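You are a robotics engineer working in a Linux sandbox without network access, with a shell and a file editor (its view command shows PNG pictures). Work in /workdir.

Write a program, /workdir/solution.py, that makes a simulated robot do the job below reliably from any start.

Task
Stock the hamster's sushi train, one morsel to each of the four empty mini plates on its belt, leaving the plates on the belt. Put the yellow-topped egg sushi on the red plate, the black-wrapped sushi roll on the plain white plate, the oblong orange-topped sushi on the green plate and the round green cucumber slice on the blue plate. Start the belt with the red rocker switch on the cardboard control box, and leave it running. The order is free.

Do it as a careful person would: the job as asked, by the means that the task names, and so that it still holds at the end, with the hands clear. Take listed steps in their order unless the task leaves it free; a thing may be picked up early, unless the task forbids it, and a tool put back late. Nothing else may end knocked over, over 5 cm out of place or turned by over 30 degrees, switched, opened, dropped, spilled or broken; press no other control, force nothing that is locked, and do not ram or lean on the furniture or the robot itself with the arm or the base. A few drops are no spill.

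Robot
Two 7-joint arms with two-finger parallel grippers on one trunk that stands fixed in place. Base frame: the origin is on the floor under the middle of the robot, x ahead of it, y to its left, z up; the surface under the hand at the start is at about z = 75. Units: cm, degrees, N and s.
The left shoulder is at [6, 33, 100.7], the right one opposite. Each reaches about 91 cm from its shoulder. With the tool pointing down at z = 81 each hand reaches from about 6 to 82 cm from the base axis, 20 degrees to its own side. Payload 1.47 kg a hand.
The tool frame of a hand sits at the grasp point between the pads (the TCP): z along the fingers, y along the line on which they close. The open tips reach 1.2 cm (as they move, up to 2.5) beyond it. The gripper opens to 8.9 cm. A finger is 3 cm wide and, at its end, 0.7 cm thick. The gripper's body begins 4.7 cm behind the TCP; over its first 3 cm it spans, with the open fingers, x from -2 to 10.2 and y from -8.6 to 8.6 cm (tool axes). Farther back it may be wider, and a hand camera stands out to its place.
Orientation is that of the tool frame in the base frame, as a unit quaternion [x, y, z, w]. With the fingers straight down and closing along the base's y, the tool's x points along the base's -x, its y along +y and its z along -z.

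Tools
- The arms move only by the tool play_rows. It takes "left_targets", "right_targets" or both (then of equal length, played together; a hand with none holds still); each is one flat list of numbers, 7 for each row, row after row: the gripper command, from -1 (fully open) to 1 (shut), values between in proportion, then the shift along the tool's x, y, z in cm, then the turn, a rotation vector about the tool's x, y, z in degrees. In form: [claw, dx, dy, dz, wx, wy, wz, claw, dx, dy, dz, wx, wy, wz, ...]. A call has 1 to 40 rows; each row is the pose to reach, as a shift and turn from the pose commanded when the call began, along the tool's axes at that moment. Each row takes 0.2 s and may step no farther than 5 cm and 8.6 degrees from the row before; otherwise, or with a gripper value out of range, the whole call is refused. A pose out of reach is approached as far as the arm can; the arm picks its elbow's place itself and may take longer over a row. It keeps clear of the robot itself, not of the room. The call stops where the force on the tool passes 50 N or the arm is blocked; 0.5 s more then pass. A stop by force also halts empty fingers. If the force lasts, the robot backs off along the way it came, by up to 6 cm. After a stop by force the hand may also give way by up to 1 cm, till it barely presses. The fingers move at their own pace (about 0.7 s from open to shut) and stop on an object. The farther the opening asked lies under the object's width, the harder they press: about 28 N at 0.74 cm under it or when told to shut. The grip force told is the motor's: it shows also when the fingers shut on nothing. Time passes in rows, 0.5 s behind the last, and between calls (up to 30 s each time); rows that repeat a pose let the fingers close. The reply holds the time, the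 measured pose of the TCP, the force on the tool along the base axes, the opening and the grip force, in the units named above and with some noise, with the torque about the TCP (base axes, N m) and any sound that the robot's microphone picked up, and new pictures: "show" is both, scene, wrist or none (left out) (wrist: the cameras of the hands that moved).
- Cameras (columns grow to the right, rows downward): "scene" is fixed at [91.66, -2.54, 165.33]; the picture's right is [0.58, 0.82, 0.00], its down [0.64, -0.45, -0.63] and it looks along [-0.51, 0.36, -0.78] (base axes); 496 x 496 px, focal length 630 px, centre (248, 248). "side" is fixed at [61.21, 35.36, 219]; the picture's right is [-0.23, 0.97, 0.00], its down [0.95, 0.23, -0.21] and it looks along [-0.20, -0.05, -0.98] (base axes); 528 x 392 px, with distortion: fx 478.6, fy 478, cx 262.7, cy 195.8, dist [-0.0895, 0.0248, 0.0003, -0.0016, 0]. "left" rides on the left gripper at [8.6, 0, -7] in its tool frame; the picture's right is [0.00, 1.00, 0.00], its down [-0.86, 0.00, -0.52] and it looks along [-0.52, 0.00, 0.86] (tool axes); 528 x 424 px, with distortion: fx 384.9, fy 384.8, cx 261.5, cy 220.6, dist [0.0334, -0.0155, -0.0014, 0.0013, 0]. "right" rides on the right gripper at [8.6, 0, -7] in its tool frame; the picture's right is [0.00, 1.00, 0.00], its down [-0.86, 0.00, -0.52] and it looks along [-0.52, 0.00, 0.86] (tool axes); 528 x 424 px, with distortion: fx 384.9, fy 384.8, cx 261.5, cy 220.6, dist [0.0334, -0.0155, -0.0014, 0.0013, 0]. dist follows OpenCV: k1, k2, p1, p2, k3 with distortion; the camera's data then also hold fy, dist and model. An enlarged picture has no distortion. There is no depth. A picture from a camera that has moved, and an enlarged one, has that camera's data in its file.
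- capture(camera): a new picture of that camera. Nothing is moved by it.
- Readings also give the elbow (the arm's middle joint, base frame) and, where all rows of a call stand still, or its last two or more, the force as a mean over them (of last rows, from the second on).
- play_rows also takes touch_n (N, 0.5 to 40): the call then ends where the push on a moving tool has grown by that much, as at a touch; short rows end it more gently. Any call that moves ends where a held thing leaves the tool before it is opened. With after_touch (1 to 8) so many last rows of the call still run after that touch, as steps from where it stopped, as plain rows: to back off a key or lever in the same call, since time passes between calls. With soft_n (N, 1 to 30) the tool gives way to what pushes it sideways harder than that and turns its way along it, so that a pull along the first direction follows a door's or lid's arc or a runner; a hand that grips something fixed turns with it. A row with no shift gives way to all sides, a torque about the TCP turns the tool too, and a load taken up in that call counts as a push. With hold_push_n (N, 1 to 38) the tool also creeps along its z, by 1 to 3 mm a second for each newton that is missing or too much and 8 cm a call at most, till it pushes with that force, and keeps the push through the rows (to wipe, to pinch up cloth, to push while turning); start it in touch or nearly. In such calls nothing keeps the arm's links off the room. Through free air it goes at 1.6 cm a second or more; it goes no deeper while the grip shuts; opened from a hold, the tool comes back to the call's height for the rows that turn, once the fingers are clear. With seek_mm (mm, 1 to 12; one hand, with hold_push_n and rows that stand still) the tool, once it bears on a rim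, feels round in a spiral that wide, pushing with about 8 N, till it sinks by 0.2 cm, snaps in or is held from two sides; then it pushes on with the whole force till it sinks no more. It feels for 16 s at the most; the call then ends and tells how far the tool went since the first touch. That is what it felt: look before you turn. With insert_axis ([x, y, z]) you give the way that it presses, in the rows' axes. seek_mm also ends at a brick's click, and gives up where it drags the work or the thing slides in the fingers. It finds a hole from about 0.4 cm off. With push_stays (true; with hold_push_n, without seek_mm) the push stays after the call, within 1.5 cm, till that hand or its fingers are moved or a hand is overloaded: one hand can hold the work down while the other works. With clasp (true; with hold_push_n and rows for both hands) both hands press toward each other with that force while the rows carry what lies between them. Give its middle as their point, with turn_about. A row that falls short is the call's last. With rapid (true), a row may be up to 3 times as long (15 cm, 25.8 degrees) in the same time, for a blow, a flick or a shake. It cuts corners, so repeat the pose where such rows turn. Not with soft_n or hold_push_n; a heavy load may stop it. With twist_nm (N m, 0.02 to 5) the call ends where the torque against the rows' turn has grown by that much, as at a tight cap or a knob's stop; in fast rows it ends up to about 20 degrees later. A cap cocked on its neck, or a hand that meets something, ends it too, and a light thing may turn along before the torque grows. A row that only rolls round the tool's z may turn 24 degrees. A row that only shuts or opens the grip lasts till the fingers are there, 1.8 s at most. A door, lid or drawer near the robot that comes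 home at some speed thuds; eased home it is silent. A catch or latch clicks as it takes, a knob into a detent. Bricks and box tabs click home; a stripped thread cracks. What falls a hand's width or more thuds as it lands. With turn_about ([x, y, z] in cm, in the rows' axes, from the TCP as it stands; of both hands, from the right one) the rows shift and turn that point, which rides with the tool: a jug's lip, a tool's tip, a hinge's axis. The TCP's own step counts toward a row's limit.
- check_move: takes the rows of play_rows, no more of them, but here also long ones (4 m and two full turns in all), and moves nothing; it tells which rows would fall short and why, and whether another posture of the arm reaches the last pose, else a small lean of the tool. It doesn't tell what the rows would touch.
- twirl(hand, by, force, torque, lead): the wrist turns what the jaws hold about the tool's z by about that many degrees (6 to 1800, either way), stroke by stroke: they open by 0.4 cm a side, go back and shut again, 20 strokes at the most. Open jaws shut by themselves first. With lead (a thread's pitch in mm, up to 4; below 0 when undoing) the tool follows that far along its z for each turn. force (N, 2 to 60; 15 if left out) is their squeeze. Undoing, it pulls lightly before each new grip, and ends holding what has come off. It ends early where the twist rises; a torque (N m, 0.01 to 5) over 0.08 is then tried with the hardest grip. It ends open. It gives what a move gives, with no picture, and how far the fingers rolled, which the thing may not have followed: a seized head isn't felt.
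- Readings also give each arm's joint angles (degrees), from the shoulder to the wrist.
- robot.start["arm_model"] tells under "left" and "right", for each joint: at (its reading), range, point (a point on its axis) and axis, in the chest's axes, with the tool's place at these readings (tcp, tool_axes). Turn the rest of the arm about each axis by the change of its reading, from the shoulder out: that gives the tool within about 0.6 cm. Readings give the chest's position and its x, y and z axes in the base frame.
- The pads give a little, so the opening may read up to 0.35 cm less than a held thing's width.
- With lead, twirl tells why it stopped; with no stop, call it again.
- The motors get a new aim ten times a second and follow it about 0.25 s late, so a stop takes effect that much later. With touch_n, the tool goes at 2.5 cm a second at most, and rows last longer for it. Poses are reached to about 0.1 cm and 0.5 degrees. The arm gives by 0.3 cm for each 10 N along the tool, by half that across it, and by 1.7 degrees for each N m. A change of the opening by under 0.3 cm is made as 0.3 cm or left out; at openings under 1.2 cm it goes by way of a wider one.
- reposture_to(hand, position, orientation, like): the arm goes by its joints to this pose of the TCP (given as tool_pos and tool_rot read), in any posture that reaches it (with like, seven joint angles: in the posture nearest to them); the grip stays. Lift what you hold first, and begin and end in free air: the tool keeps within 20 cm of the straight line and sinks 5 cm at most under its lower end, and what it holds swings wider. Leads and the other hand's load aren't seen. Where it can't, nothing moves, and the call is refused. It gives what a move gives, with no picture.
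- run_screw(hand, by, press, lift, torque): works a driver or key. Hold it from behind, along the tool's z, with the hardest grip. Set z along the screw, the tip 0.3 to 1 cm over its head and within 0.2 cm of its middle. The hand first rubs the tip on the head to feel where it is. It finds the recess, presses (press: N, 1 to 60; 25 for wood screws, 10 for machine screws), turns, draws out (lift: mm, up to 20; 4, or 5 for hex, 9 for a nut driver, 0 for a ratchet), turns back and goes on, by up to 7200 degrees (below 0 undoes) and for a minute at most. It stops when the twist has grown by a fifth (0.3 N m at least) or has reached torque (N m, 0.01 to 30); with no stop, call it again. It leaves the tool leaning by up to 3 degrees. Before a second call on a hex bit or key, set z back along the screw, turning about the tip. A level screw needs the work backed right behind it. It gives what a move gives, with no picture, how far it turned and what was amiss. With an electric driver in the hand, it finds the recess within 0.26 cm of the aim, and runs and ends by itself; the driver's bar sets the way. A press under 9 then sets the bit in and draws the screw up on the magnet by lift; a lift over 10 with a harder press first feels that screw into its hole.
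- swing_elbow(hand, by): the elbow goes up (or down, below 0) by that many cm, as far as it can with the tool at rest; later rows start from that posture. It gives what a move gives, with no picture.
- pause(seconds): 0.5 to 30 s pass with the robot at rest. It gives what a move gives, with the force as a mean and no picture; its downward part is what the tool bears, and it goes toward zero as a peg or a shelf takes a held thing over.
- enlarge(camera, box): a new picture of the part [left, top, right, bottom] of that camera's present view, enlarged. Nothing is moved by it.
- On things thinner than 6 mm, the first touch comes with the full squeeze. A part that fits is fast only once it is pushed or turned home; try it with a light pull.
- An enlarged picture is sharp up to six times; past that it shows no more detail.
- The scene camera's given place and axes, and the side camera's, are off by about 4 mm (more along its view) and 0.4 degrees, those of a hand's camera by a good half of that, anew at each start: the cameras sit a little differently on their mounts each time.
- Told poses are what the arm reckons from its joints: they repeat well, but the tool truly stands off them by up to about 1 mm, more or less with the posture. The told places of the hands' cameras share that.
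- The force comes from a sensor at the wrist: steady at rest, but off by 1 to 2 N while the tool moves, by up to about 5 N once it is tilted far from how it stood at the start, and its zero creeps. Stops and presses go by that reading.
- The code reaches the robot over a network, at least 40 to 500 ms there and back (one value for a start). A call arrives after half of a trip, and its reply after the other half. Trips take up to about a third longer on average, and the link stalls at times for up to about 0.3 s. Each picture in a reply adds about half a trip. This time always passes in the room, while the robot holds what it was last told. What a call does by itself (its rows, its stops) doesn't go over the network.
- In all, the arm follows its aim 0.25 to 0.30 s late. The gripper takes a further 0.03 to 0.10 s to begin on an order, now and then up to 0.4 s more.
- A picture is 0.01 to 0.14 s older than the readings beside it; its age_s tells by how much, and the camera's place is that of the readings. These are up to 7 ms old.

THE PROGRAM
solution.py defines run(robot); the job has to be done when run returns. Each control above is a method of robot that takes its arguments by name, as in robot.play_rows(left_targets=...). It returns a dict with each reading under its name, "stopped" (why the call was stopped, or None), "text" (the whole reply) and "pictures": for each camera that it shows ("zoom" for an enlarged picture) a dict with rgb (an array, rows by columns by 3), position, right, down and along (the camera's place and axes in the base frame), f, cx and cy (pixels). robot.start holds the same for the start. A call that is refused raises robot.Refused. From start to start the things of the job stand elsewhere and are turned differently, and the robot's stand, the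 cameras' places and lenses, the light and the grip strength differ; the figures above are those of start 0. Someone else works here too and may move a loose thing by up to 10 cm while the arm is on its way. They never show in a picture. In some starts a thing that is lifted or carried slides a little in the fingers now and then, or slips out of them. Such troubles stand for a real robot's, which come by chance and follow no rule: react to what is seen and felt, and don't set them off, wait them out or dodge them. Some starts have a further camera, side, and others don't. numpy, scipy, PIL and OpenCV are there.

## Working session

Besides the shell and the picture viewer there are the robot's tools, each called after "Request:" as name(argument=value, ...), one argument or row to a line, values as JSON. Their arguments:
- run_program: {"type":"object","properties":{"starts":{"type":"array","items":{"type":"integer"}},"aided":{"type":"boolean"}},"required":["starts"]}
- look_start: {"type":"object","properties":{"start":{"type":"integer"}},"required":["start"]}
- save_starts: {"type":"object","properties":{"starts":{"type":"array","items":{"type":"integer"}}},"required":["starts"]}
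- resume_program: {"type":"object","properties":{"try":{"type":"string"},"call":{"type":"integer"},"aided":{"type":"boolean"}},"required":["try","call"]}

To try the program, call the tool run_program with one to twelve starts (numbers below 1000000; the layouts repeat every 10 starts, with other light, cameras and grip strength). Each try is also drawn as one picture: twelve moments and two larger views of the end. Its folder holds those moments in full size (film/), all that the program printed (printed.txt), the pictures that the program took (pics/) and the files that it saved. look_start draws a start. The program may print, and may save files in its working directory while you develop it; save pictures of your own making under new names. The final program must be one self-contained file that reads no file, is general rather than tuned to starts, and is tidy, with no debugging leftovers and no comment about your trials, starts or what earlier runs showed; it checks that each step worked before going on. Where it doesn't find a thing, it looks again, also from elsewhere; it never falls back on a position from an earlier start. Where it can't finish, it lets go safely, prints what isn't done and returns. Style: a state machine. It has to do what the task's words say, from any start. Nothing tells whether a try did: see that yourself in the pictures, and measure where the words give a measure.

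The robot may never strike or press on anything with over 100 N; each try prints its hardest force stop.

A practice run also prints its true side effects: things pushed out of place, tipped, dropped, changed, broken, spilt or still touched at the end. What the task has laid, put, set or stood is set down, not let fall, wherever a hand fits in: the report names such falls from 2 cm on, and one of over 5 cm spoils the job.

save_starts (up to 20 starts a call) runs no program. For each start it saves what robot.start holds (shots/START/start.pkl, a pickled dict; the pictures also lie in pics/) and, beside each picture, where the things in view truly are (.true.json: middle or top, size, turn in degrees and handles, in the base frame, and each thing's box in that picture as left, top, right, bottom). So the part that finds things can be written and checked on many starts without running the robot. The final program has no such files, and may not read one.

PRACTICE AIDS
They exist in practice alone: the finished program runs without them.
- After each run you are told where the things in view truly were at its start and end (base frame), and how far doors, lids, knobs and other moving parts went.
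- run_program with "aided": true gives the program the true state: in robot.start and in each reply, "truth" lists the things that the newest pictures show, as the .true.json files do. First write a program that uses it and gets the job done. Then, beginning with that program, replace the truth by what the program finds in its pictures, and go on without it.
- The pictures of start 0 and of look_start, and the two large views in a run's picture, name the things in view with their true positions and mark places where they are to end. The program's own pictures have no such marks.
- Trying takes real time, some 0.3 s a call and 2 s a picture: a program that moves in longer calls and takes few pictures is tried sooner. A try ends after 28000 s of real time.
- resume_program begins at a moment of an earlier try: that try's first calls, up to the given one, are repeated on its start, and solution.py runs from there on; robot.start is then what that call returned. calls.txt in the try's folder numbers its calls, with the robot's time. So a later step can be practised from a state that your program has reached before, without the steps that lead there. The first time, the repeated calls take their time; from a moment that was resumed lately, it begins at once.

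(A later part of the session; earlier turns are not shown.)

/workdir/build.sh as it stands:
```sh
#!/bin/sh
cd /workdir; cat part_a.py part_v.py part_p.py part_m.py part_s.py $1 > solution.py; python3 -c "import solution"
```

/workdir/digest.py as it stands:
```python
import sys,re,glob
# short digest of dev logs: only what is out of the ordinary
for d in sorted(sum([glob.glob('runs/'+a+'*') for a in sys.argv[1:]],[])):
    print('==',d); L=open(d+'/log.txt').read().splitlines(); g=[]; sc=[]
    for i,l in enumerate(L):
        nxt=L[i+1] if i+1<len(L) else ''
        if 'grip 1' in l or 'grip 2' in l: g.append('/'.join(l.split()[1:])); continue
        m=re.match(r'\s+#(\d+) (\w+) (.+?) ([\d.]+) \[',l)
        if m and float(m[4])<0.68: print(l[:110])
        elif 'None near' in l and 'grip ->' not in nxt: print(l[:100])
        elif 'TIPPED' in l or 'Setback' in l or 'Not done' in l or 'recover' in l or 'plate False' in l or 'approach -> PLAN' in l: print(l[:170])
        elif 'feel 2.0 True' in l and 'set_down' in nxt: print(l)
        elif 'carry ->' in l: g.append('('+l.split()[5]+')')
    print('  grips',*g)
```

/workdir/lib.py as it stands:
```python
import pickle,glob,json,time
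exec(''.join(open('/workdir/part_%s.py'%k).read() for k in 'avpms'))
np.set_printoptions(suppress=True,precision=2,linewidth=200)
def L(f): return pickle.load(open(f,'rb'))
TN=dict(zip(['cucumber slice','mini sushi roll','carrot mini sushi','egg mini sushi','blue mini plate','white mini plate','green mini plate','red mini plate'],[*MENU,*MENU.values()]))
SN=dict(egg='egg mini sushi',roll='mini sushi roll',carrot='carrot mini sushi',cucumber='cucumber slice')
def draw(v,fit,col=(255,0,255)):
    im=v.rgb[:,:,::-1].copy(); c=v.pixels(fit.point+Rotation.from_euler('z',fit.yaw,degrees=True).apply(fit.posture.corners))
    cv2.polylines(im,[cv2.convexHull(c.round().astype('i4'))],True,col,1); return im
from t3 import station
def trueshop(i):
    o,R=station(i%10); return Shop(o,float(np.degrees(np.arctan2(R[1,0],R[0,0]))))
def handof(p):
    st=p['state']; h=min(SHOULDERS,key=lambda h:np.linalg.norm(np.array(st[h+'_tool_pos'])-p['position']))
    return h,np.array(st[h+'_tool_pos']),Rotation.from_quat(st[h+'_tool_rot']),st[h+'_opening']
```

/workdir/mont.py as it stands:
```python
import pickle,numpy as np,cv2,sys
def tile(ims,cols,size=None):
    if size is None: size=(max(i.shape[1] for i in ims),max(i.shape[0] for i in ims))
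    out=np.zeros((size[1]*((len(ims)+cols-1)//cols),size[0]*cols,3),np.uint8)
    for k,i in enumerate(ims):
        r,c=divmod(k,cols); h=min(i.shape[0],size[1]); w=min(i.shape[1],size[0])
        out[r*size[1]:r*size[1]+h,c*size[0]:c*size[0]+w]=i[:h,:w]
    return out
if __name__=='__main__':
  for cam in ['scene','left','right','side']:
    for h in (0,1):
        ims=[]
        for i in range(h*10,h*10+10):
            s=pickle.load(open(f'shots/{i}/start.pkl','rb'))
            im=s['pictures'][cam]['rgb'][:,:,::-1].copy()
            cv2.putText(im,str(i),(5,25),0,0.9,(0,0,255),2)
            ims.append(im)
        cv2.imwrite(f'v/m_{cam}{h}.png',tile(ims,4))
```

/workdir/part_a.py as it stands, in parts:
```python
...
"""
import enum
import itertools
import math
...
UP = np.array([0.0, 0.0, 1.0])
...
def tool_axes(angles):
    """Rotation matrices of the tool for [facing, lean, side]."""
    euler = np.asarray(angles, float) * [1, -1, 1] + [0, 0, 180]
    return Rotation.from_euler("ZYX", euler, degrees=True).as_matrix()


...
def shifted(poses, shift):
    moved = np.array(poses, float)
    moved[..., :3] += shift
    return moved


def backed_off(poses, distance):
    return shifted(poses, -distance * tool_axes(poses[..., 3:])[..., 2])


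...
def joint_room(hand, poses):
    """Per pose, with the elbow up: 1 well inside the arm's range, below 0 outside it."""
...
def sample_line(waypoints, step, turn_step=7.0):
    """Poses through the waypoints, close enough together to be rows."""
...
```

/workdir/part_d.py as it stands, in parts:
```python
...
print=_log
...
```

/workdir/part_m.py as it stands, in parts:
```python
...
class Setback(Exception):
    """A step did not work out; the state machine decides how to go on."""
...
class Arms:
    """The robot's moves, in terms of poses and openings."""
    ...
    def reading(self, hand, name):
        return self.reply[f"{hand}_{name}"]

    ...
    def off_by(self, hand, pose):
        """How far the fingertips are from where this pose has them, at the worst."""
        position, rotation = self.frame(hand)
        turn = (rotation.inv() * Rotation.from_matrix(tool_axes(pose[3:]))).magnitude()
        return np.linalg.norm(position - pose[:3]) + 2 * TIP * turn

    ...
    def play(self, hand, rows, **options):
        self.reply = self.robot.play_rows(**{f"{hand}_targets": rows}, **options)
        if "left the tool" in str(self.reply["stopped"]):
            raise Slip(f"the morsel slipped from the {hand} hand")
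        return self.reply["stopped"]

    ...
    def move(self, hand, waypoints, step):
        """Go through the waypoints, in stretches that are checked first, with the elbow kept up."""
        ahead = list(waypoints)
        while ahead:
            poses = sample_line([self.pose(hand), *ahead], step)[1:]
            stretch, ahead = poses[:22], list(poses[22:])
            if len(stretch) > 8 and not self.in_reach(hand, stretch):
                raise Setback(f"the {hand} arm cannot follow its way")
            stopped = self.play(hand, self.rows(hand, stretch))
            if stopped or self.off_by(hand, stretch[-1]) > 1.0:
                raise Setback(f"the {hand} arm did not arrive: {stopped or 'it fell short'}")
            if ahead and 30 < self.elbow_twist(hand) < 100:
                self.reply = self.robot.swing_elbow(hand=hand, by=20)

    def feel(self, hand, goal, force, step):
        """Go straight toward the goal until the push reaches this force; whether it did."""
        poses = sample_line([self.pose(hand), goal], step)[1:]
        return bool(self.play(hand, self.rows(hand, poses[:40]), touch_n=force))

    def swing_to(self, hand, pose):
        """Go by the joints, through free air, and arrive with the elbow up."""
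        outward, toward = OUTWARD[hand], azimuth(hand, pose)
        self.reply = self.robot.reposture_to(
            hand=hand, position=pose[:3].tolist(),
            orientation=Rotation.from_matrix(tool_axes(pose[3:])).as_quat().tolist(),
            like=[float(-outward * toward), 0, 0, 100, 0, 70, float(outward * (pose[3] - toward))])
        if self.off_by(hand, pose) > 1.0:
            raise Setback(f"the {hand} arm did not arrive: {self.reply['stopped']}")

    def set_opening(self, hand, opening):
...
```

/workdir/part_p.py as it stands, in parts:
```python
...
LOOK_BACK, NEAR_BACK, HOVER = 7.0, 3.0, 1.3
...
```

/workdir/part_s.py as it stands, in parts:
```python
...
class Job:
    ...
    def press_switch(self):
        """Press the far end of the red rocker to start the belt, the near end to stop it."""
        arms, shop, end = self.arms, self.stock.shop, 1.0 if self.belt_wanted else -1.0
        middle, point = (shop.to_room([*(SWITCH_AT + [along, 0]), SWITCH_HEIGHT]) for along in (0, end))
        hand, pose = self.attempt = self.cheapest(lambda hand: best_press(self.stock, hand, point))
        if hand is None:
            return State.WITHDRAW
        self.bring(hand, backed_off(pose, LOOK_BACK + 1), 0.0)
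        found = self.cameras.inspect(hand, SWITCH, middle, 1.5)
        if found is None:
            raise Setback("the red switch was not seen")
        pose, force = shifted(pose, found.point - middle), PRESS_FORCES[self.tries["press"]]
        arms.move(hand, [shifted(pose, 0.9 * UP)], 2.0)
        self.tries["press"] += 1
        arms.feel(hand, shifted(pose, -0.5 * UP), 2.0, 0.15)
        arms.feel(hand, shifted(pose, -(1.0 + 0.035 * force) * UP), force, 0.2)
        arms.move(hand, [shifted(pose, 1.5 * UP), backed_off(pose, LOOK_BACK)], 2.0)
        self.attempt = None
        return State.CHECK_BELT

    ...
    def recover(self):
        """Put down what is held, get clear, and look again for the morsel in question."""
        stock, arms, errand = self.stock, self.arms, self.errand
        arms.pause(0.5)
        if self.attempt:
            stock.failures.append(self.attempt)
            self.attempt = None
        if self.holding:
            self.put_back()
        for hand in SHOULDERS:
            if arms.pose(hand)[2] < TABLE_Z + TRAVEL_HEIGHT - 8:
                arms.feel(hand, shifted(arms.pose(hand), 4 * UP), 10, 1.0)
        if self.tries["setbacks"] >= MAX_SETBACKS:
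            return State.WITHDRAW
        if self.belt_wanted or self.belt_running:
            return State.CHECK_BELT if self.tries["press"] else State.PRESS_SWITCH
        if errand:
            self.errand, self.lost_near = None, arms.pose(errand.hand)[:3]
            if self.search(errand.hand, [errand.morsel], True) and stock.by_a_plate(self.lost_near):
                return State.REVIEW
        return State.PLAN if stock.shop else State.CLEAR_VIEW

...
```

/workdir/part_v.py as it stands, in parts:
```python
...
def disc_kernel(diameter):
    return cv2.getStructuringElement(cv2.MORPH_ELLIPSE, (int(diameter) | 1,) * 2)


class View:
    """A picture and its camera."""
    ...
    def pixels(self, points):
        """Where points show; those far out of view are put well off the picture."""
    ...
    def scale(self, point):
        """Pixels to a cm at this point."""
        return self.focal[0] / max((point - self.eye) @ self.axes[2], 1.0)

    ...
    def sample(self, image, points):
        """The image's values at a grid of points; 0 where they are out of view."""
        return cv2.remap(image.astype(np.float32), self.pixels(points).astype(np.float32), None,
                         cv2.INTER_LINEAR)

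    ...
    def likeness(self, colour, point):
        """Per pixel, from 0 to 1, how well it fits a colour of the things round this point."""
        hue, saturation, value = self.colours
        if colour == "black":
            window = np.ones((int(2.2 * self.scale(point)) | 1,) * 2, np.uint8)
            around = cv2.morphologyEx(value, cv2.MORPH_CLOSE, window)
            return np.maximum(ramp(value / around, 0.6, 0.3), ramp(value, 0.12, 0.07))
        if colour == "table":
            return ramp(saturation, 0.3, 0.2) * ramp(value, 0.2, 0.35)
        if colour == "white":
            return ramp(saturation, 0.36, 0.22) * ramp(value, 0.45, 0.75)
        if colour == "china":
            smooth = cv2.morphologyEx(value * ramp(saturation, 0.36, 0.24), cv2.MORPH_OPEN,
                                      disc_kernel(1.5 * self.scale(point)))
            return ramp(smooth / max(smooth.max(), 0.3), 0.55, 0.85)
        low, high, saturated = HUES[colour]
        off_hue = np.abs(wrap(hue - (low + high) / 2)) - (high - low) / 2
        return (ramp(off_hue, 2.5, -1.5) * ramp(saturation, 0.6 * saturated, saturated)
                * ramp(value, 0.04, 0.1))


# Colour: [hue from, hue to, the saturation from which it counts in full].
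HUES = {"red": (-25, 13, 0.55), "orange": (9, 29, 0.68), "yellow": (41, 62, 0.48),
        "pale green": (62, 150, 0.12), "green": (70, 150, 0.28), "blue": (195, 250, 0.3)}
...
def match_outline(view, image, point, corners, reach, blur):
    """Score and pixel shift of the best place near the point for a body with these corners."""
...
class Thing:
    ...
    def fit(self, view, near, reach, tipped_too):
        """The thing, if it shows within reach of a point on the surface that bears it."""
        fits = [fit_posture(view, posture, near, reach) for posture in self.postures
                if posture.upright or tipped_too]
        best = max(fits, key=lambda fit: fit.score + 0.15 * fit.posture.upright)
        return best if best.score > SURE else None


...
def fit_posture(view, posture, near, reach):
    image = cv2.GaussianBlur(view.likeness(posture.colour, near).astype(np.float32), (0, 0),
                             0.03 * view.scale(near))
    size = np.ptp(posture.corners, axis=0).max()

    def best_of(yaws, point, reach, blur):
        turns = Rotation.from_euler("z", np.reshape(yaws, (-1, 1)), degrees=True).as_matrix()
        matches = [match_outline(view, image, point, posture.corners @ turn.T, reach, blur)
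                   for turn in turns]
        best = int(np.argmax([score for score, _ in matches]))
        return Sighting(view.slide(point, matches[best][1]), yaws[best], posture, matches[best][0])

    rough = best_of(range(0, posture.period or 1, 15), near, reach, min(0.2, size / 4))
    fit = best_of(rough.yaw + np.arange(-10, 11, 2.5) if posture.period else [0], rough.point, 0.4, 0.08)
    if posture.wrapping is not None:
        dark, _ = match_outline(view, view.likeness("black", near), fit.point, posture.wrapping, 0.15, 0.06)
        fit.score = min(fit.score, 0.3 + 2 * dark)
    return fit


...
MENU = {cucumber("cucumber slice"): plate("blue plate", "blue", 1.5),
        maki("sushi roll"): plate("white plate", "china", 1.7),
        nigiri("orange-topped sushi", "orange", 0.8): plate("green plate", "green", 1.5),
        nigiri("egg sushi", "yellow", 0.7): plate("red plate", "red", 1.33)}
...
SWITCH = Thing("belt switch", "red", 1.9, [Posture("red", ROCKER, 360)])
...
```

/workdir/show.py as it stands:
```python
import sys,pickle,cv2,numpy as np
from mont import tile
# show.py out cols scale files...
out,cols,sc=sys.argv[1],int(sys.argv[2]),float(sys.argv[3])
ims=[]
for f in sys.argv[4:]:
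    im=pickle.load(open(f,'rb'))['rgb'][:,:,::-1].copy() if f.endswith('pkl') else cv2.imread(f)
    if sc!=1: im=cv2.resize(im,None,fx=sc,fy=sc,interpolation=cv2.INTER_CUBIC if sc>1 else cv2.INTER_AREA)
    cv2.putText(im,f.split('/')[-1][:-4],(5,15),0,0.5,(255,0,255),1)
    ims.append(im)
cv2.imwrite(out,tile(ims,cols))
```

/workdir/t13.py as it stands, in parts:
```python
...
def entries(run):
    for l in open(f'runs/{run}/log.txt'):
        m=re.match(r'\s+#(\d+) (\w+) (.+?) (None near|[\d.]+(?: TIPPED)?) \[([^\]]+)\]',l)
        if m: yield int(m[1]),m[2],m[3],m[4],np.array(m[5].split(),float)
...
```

View /workdir/v/a.png

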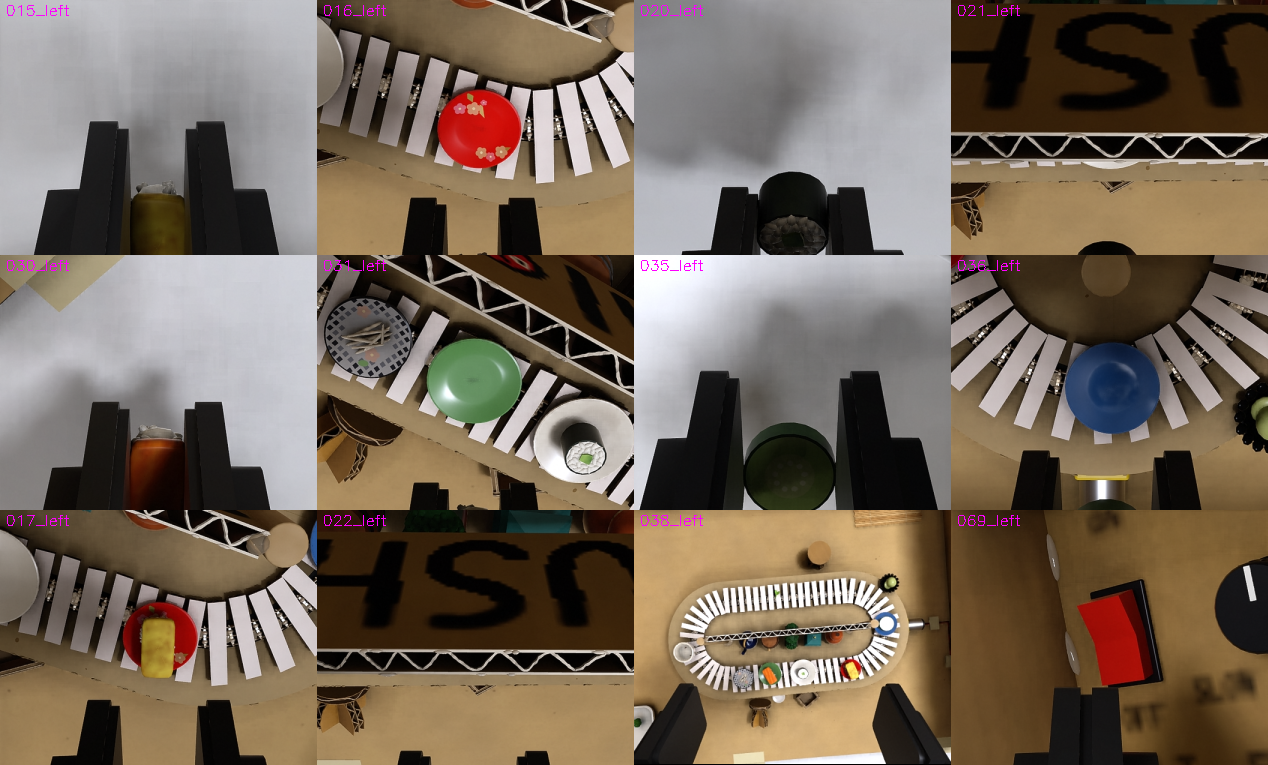

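```bash
cd /workdir && python3 show.py v/a.png 4 0.6 $(ls runs/011_start21/{022,033,034}_*.pkl runs/011_start24/{011,017,031,034}_*.pkl runs/011_start26/{005,032}_*.pkl runs/011_start33/{017,019,023}_*.pkl); python3 - <<'E'
from lib import *
for f in ['011_start21/038_left']:
    s=L(f'runs/{f}.pkl')['state']; print({k:v for k,v in s.items() if k.startswith('left')})
E
sed -n 75,100p runs/011_start33/calls.txt | cut -c1-200
```

```text
{'left_tool_pos': [80.34, 35.66, 88.45], 'left_tool_rot': [0.924, 0.061, 0.163, -0.34], 'left_wrist_force': [0.6, -0.5, 0.2], 'left_wrist_torque': [0.01, 0.06, 0.08], 'left_opening': 0.0, 'left_grasp_force': 21.2, 'left_joint angles': [12.1, 56.7, -5.8, 55.7, -43.4, 64.2, 35.3], 'left_elbow': [32.9, 27.8, 112.42], "left joints allow a turn about the tool's z of": [210.0, -150.0]}
75 123.2 s enlarge
76 124.1 s check_move
77 129.1 s play_rows
78 129.6 s check_move
79 130.0 s enlarge
80 132.2 s play_rows
81 134.6 s play_rows
82 136.2 s play_rows
83 138.5 s play_rows
84 138.9 s enlarge
85 139.8 s check_move
86 143.7 s play_rows
87 145.7 s pause
88 146.1 s capture
89 150.4 s reposture_to
90 150.9 s capture
91 151.7 s enlarge
92 153.9 s play_rows
93 157.3 s reposture_to
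94 157.8 s check_move
95 162.8 s play_rows
96 163.2 s enlarge
97 164.0 s check_move
98 165.4 s play_rows
99 165.8 s enlarge
100 167.5 s play_rows
```

View /workdir/v/a.png

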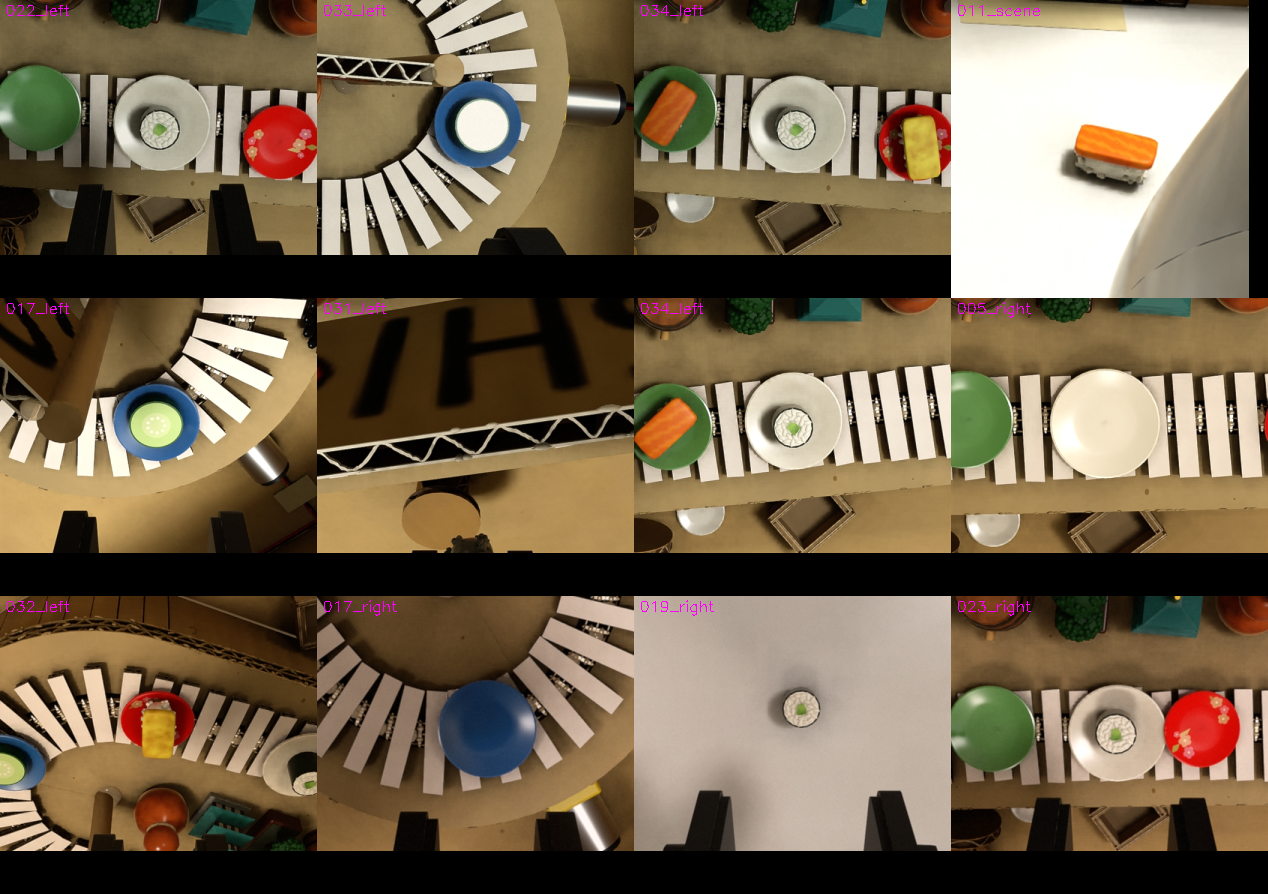

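```bash
cd /workdir && cat > part_t.py <<'E'

def run(robot):
    np.set_printoptions(suppress=True,precision=2,linewidth=200)
    arms=Arms(robot); hand='left'; arms.asked_opening[hand]=0.0
    pose=shifted(arms.pose(hand),-0.9*UP); print(pose, joint_room(hand,pose), joint_room(hand,backed_off(pose,7)))
    def show(): print(arms.pose(hand), arms.reading(hand,'joint angles'), arms.reading(hand,'wrist_force'), '|', arms.reply['text'][:330].replace('\n',' '))
    arms.feel(hand, shifted(pose, -0.5 * UP), 2.0, 0.15); show()
    arms.feel(hand, shifted(pose, -(1.0 + 0.035 * 22) * UP), 22, 0.2); show()
    try: arms.move(hand, [shifted(pose, 1.5 * UP), backed_off(pose, LOOK_BACK)], 2.0)
    except Setback as e: print(e)
    show(); print(backed_off(pose, LOOK_BACK))
E
./build.sh part_t.py
```

```text
(no output)
```

Request:
resume_program(
  try="011_start21",
  call=142,
)

```text
start 21: the program ran to its end; ended at 202 s after 3 calls; force stops 0; side effects: none; picture: runs/012_start21/film.png
truly, at the start (base frame, cm): egg mini sushi middle [67.8, 38.0, 75.5], turned 134.0 degrees; red mini plate middle [70.9, 62.7, 80.8], turned -166.0 degrees; mini sushi roll middle [35.4, 41.5, 75.5], turned 166.0 degrees; white mini plate middle [68.1, 66.1, 80.8], turned -45.0 degrees; carrot mini sushi middle [46.9, 42.2, 75.5], turned 11.0 degrees; green mini plate middle [65.0, 69.3, 80.8], turned -45.0 degrees; cucumber slice middle [69.2, 18.9, 75.2], turned -3.0 degrees; blue mini plate middle [78.9, 60.8, 80.8], turned -45.0 degrees; belt switch middle [80.8, 41.0, 79.8], turned to -11.0 degrees (shut -11.0, open 11.0); cardboard mini stool middle [58.8, 66.5, 77.0], turned -43.0 degrees; chequered mini plate middle [62.2, 71.7, 80.8], turned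 -25.0 degrees; white mini saucer middle [62.3, 65.9, 75.7], turned -45.0 degrees; cardboard mini crate middle [65.3, 62.5, 76.3], turned -9.0 degrees; broccoli floret middle [45.4, 80.1, 76.6], turned -53.0 degrees; mini bowl middle [60.1, 79.7, 81.3], turned -45.0 degrees; food tray middle [40.3, 81.6, 76.1], turned -45.0 degrees
truly, at the end (base frame, cm): egg mini sushi middle [79.4, 60.6, 81.4], turned -42.0 degrees; red mini plate middle [79.4, 60.6, 80.8], turned -88.0 degrees; mini sushi roll middle [74.9, 60.1, 81.3], turned 145.0 degrees; white mini plate middle [75.0, 60.2, 80.8], turned -14.0 degrees; carrot mini sushi middle [71.5, 62.8, 81.4], turned 20.0 degrees; green mini plate middle [71.6, 62.8, 80.8], turned -45.0 degrees; cucumber slice middle [79.9, 68.7, 81.1], turned 128.0 degrees; blue mini plate middle [79.9, 68.7, 80.8], turned 56.0 degrees; belt switch middle [80.9, 41.1, 79.8], turned to 11.0 degrees (shut -11.0, open 11.0); speed dial middle [84.7, 37.2, 80.2], turned to 0.0 degrees (shut -120.0, open 120.0); direction lever middle [87.9, 32.9, 81.4], turned to -24.0 degrees (shut -24.0, open 24.0); lantern switch middle [91.3, 30.6, 79.8], turned to -11.0 degrees (shut -11.0, open 11.0); lap reset button middle [94.0, 35.2, 81.4], slid to -0.0 (shut 0.0, open 0.2); dusting brush middle [97.4, 48.3, 83.1], turned -45.0 degrees; brush pot middle [96.1, 49.5, 79.3], turned -45.0 degrees; water dish middle [96.9, 23.4, 76.5], turned -45.0 degrees
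truly, parts that move: belt switch turns from -11 (shut) to 11 (open) degrees: -11 at the start, -11 to 11 on the way, 11 at the end; direction lever turns from -24 (shut) to 24 (open) degrees: -24 at the start, -24 to -24 on the way, -24 at the end; speed dial turns from -120 (shut) to 120 (open) degrees: 0 at the start, 0 to 0 on the way, 0 at the end; lantern switch turns from -11 (shut) to 11 (open) degrees: -11 at the start, -11 to -11 on the way, -11 at the end; lap reset button slides from 0 (shut) to 2 (open) mm: -0 at the start, -0 to -0 on the way, -0 at the end
[82.23 40.49 82.81  0.36 19.97 39.82] [0.76] [1.]
[82.21 40.53 82.91  0.25 19.93 39.84] [7.3, 65.2, -6.5, 49.4, -42.7, 59.0, 33.5] [0.2, -0.5, 0.8] | clock: 197.1 left_tool_pos: [82.21, 40.53, 82.91] left_tool_rot: [0.926, 0.061, 0.162, -0.336] left_wrist_force: [0.2, -0.5, 0.8] left_wrist_torque: [0.05, 0.05, 0.08] left_opening: 0.0 left_grasp_force: 21.1 left_joint angles: [7.3, 65.2, -6.5, 49.4, -42.7, 59.0, 33.5] left_elbow: [34.61, 29.91, 108.2] right_tool_pos: [16.34, -
[82.33 40.59 82.33  0.15 20.3  40.38] [7.6, 66.3, -7.1, 48.7, -43.0, 58.8, 34.2] [-5.1, 0.3, 14.5] | clock: 199.8 left_tool_pos: [82.33, 40.59, 82.33] left_tool_rot: [0.924, 0.062, 0.165, -0.34] left_wrist_force: [-5.1, 0.3, 14.5] left_wrist_torque: [0.2, 0.27, 0.12] left_opening: 0.0 left_grasp_force: 21.0 left_joint angles: [7.6, 66.3, -7.1, 48.7, -43.0, 58.8, 34.2] left_elbow: [34.79, 29.8, 107.72] right_tool_pos: [16.29, -7
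the left arm did not arrive: it fell short
[80.36 35.96 86.55  0.55 19.65 39.42] [11.7, 57.8, -6.4, 56.3, -42.3, 62.3, 35.7] [0.6, -0.2, 0.1] | clock: 201.5 left_tool_pos: [80.36, 35.96, 86.55] left_tool_rot: [0.927, 0.062, 0.159, -0.333] left_wrist_force: [0.6, -0.2, 0.1] left_wrist_torque: [0.0, 0.06, 0.08] left_opening: 0.0 left_grasp_force: 20.8 left_joint angles: [11.7, 57.8, -6.4, 56.3, -42.3, 62.3, 35.7] left_elbow: [33.09, 28.01, 111.9] right_tool_pos: [16.34, -
[80.42 36.   87.86  0.36 19.97 39.82]
```

```bash
cd /workdir && python3 - <<'E'
def sub(f,a,b):
    s=open(f).read(); assert s.count(a)==1,(f,a,s.count(a)); open(f,'w').write(s.replace(a,b))
sub('part_m.py','''            stopped = self.play(hand, self.rows(hand, stretch))
            if stopped or''','''            stopped = self.play(hand, self.rows(hand, stretch))
            if not stopped and 0.4 < self.off_by(hand, stretch[-1]) < 4.5:
                stopped = self.play(hand, self.rows(hand, sample_line([self.pose(hand), stretch[-1]], step)[1:]))
            if stopped or''')
sub('part_m.py','''        self.reply = self.robot.reposture_to(
            hand=hand, position=pose[:3].tolist(),
            orientation=Rotation.from_matrix(tool_axes(pose[3:])).as_quat().tolist(),
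            like=[float(-outward * toward), 0, 0, 100, 0, 70, float(outward * (pose[3] - toward))])
        if self.off_by(hand, pose) > 1.0:
            raise Setback(f"the {hand} arm did not arrive: {self.reply['stopped']}")
''','''        like = [float(-outward * toward), 0, 0, 100, 0, 70, float(outward * (pose[3] - toward))]
        orientation = Rotation.from_matrix(tool_axes(pose[3:])).as_quat().tolist()
        for _ in range(3):
            with contextlib.suppress(self.robot.Refused):
                self.reply = self.robot.reposture_to(hand=hand, position=pose[:3].tolist(),
                                                     orientation=orientation, like=like)
                break
        if self.off_by(hand, pose) > 1.0:
            raise Setback(f"the {hand} arm found no way through the air")
''')
sub('part_a.py','import enum\n','import contextlib\nimport enum\n')
sub('part_s.py','-(1.0 + 0.035 * force) * UP','-(1.0 + 0.1 * force) * UP')
sub('part_s.py','''        arms.move(hand, [shifted(pose, 1.5 * UP), backed_off(pose, LOOK_BACK)], 2.0)
        self.attempt = None''','''        arms.move(hand, [shifted(pose, 3.5 * UP)], 2.0)
        arms.move(hand, [backed_off(pose, LOOK_BACK)], 2.0)
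        self.attempt = None''')
sub('part_s.py','''        if errand:
            self.errand, self.lost_near = None, arms.pose(errand.hand)[:3]
''','''        if errand and errand.morsel in stock.handled:
            self.errand, self.lost_near = None, arms.pose(errand.hand)[:3]
''')
sub('part_v.py','''        dark, _ = match_outline(view, view.likeness("black", near), fit.point, posture.wrapping, 0.15, 0.06)
        fit.score = min(fit.score, 0.3 + 2 * dark)''','''        dark = cv2.dilate(view.likeness("black", near), disc_kernel(0.1 * view.scale(near)))
        ringed, _ = match_outline(view, dark, fit.point, posture.wrapping * [1.07, 1.07, 1], 0.15, 0.06)
        fit.score = min(fit.score, 0.2 + 1.5 * ringed)''')
E
cat > t14.py <<'E'
from t13 import *
import sys
# re-score all logged inspections with the present vision code
rows={}
for run in sorted(sum([glob.glob('runs/'+a+'*') for a in sys.argv[1:]],[])):
    run=run[5:]
    for n,cam,name,sc,P in entries(run):
        th=[t for t in [*MENU,*MENU.values(),SWITCH] if t.name==name][0]
        v=View(L(f'runs/{run}/{n:03d}_{cam}.pkl'))
        f=fit_posture(v,th.postures[0],P,1.0)
        rows.setdefault((name,sc=='None near'),[]).append((round(f.score,2),run[:3]+run[9:]+'#%d'%n))
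for k,r in sorted(rows.items()):
    r.sort(reverse=k[1]); print(k,len(r),r[:5])
E
python3 t14.py 010 011; python3 - <<'E'
from lib import *
for f,P in [('011_start26/032_left',[69.7,-2.8,80.75]),('011_start21/034_left',[70.9,62.7,80.75])]:
    v=View(L(f'runs/{f}.pkl')); P=np.array(P)
    for d in ([0,0,1.08],[.3,.1,1.08],[.7,.2,1.08],[-.6,-.2,1.08],[3,0,0],[-3,0,0]):
        x,y=v.pixels(P+d).round().astype(int); print(f,d,[round(float(c[y,x]),2) for c in v.colours])
E
```

```text
('belt switch', False) 6 [(0.76, '01133#42'), (0.82, '01020#69'), (0.82, '01124#38'), (0.82, '01126#38'), (0.85, '01023#97')]
('blue plate', False) 15 [(0.63, '01133#17'), (0.78, '01020#27'), (0.78, '01020#43'), (0.78, '01020#7'), (0.78, '01126#4')]
('blue plate', True) 6 [(0.37, '01020#68'), (0.37, '01020#60'), (0.17, '01023#85'), (0.16, '01023#96'), (0.0, '01023#77')]
('cucumber slice', False) 38 [(0.63, '01020#62'), (0.66, '01020#46'), (0.66, '01124#17'), (0.7, '01020#51'), (0.71, '01133#41')]
('cucumber slice', True) 23 [(0.55, '01020#47'), (0.32, '01124#33'), (0.27, '01023#87'), (0.22, '01126#33'), (0.15, '01124#15')]
('egg sushi', False) 34 [(0.59, '01126#32'), (0.73, '01126#29'), (0.77, '01124#29'), (0.82, '01133#13'), (0.83, '01133#33')]
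('egg sushi', True) 7 [(0.33, '01126#30'), (0.25, '01121#30'), (0.22, '01020#15'), (0.15, '01124#32'), (0.15, '01124#30')]
('green plate', False) 13 [(0.73, '01124#26'), (0.73, '01126#6'), (0.74, '01023#58'), (0.74, '01124#6'), (0.75, '01121#26')]
('orange-topped sushi', False) 35 [(0.63, '01124#11'), (0.81, '01124#27'), (0.84, '01020#32'), (0.84, '01121#27'), (0.84, '01124#35')]
('orange-topped sushi', True) 6 [(0.3, '01020#30'), (0.28, '01121#25'), (0.22, '01126#25'), (0.12, '01124#25'), (0.12, '01023#57')]
('red plate', False) 11 [(0.71, '01023#17'), (0.71, '01126#7'), (0.75, '01124#7'), (0.76, '01121#7'), (0.78, '01121#31')]
('red plate', True) 1 [(0.0, '01124#31')]
('sushi roll', False) 55 [(0.83, '01124#22'), (0.84, '01020#25'), (0.84, '01020#40'), (0.84, '01020#57'), (0.84, '01020#65')]
('sushi roll', True) 19 [(0.47, '01133#10'), (0.28, '01020#20'), (0.26, '01124#20'), (0.19, '01023#37'), (0.15, '01023#33')]
('white plate', False) 13 [(0.65, '01126#21'), (0.66, '01126#5'), (0.68, '01124#5'), (0.68, '01133#22'), (0.69, '01121#5')]
('white plate', True) 1 [(0.0, '01020#21')]
011_start26/032_left [0, 0, 1.08] [40.29, 0.86, 0.77]
011_start26/032_left [0.3, 0.1, 1.08] [42.09, 0.84, 0.82]
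011_start26/032_left [0.7, 0.2, 1.08] [45.01, 0.8, 0.88]
011_start26/032_left [-0.6, -0.2, 1.08] [43.35, 0.82, 0.82]
011_start26/032_left [3, 0, 0] [34.95, 0.54, 0.66]
011_start26/032_left [-3, 0, 0] [32.94, 0.84, 0.22]
011_start21/034_left [0, 0, 1.08] [48.36, 0.63, 1.04]
011_start21/034_left [0.3, 0.1, 1.08] [46.59, 0.63, 1.01]
011_start21/034_left [0.7, 0.2, 1.08] [52.07, 0.61, 1.08]
011_start21/034_left [-0.6, -0.2, 1.08] [50.11, 0.65, 1.03]Traceback (most recent call last):
  File "<stdin>", line 5, in <module>
IndexError: index 577 is out of bounds for axis 1 with size 528
```

```bash
cd /workdir && python3 - <<'E'
from t13 import *
# hue of cardboard vs. egg over the logged pictures
egg=[t for t in MENU if t.name=='egg sushi'][0]; roll=[t for t in MENU if t.name=='sushi roll'][0]
E=[];C=[];R=[]
for run in sorted(glob.glob('runs/01[01]*')):
    run=run[5:]
    for n,cam,name,sc,P in entries(run):
        v=View(L(f'runs/{run}/{n:03d}_{cam}.pkl')); h,s,val=v.colours
        if name=='egg sushi' and sc!='None near':
            pts=P+np.array([[x,y,1.08] for x in (-.3,0,.3) for y in (-.3,0,.3)])[None]
            E.append((round(float(np.median(v.sample(h,pts))),1),round(float(np.median(v.sample(s,pts))),2),run[9:]+'#%d'%n))
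        if P[2]>79:
            m=(h>25)&(h<40)&(s>0.35)&(val>0.15)
            if m.mean()>0.1: C.append((round(float(np.median(h[m])),1),round(float(np.percentile(h[m],95)),1),round(float(np.median(s[m])),2),run[9:]+'#%d'%n))
        if name=='sushi roll':
            po=roll.postures[0]; w=po.wrapping; po.wrapping=None; f=fit_posture(v,po,P,1.0); po.wrapping=w
            dark=cv2.dilate(v.likeness('black',P),disc_kernel(0.1*v.scale(P)))
            R.append((sc=='None near',round(f.score,2),round(match_outline(v,dark,f.point,w*[1.07,1.07,1],0.15,0.06)[0],2)))
E.sort();C.sort();print(E[:5],E[-3:]);print(C[:3],C[-6:])
print('true',sorted(r[1:] for r in R if not r[0])[:4],sorted(r[2] for r in R if not r[0])[:6]); print('false',sorted((r[1:] for r in R if r[0]),reverse=True)[:5])
E
```

```text
[(41.0, 0.86, '26#32'), (42.3, 0.9, '24#29'), (42.4, 0.88, '23#15'), (43.1, 0.89, '33#33'), (43.2, 0.89, '26#29')] [(49.4, 0.65, '21#32'), (49.7, 0.7, '24#12'), (49.9, 0.63, '21#36')]
[(32.1, 35.6, 0.78, '20#22'), (33.2, 35.3, 0.53, '20#47'), (33.2, 39.3, 0.77, '20#21')] [(39.1, 39.9, 0.52, '21#4'), (39.2, 39.9, 0.4, '20#16'), (39.2, 39.9, 0.42, '23#73'), (39.2, 39.9, 0.47, '24#36'), (39.4, 39.9, 0.41, '21#36'), (39.4, 39.9, 0.46, '26#7')]
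true [(0.84, 0.55), (0.84, 0.56), (0.84, 0.56), (0.84, 0.57)] [0.42, 0.49, 0.51, 0.53, 0.53, 0.54]
false [(0.47, 0.19), (0.39, 0.05), (0.37, 0.04), (0.21, -0.01), (0.15, -0.01)]
```

```bash
cd /workdir && python3 - <<'E'
def sub(f,a,b):
    s=open(f).read(); assert s.count(a)==1,(f,a,s.count(a)); open(f,'w').write(s.replace(a,b))
sub('part_v.py','min(fit.score, 0.2 + 1.5 * ringed)','min(fit.score - 0.08, 0.15 + 1.3 * ringed)')
sub('part_v.py','''        low, high, saturated = HUES[colour]
''','''        if colour == "yellow":      # shade makes it both deeper and redder
            hue = hue + 12 * (saturation - 0.5)
        low, high, saturated = HUES[colour]
''')
sub('part_v.py','"yellow": (41, 62, 0.48)','"yellow": (41.5, 64, 0.48)')
E
python3 t14.py 010 011 | grep -E "egg|roll"; ./build.sh part_d.py
```

```text
('egg sushi', False) 34 [(0.76, '01126#32'), (0.78, '01126#29'), (0.85, '01126#28'), (0.86, '01023#14'), (0.86, '01023#18')]
('egg sushi', True) 7 [(0.37, '01126#30'), (0.28, '01124#30'), (0.24, '01121#30'), (0.23, '01020#15'), (0.18, '01124#32')]
('sushi roll', False) 55 [(0.69, '01124#22'), (0.76, '01020#25'), (0.76, '01020#40'), (0.76, '01020#57'), (0.76, '01020#65')]
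('sushi roll', True) 19 [(0.39, '01133#10'), (0.22, '01020#20'), (0.2, '01124#20'), (0.13, '01023#37'), (0.07, '01023#33')]
```

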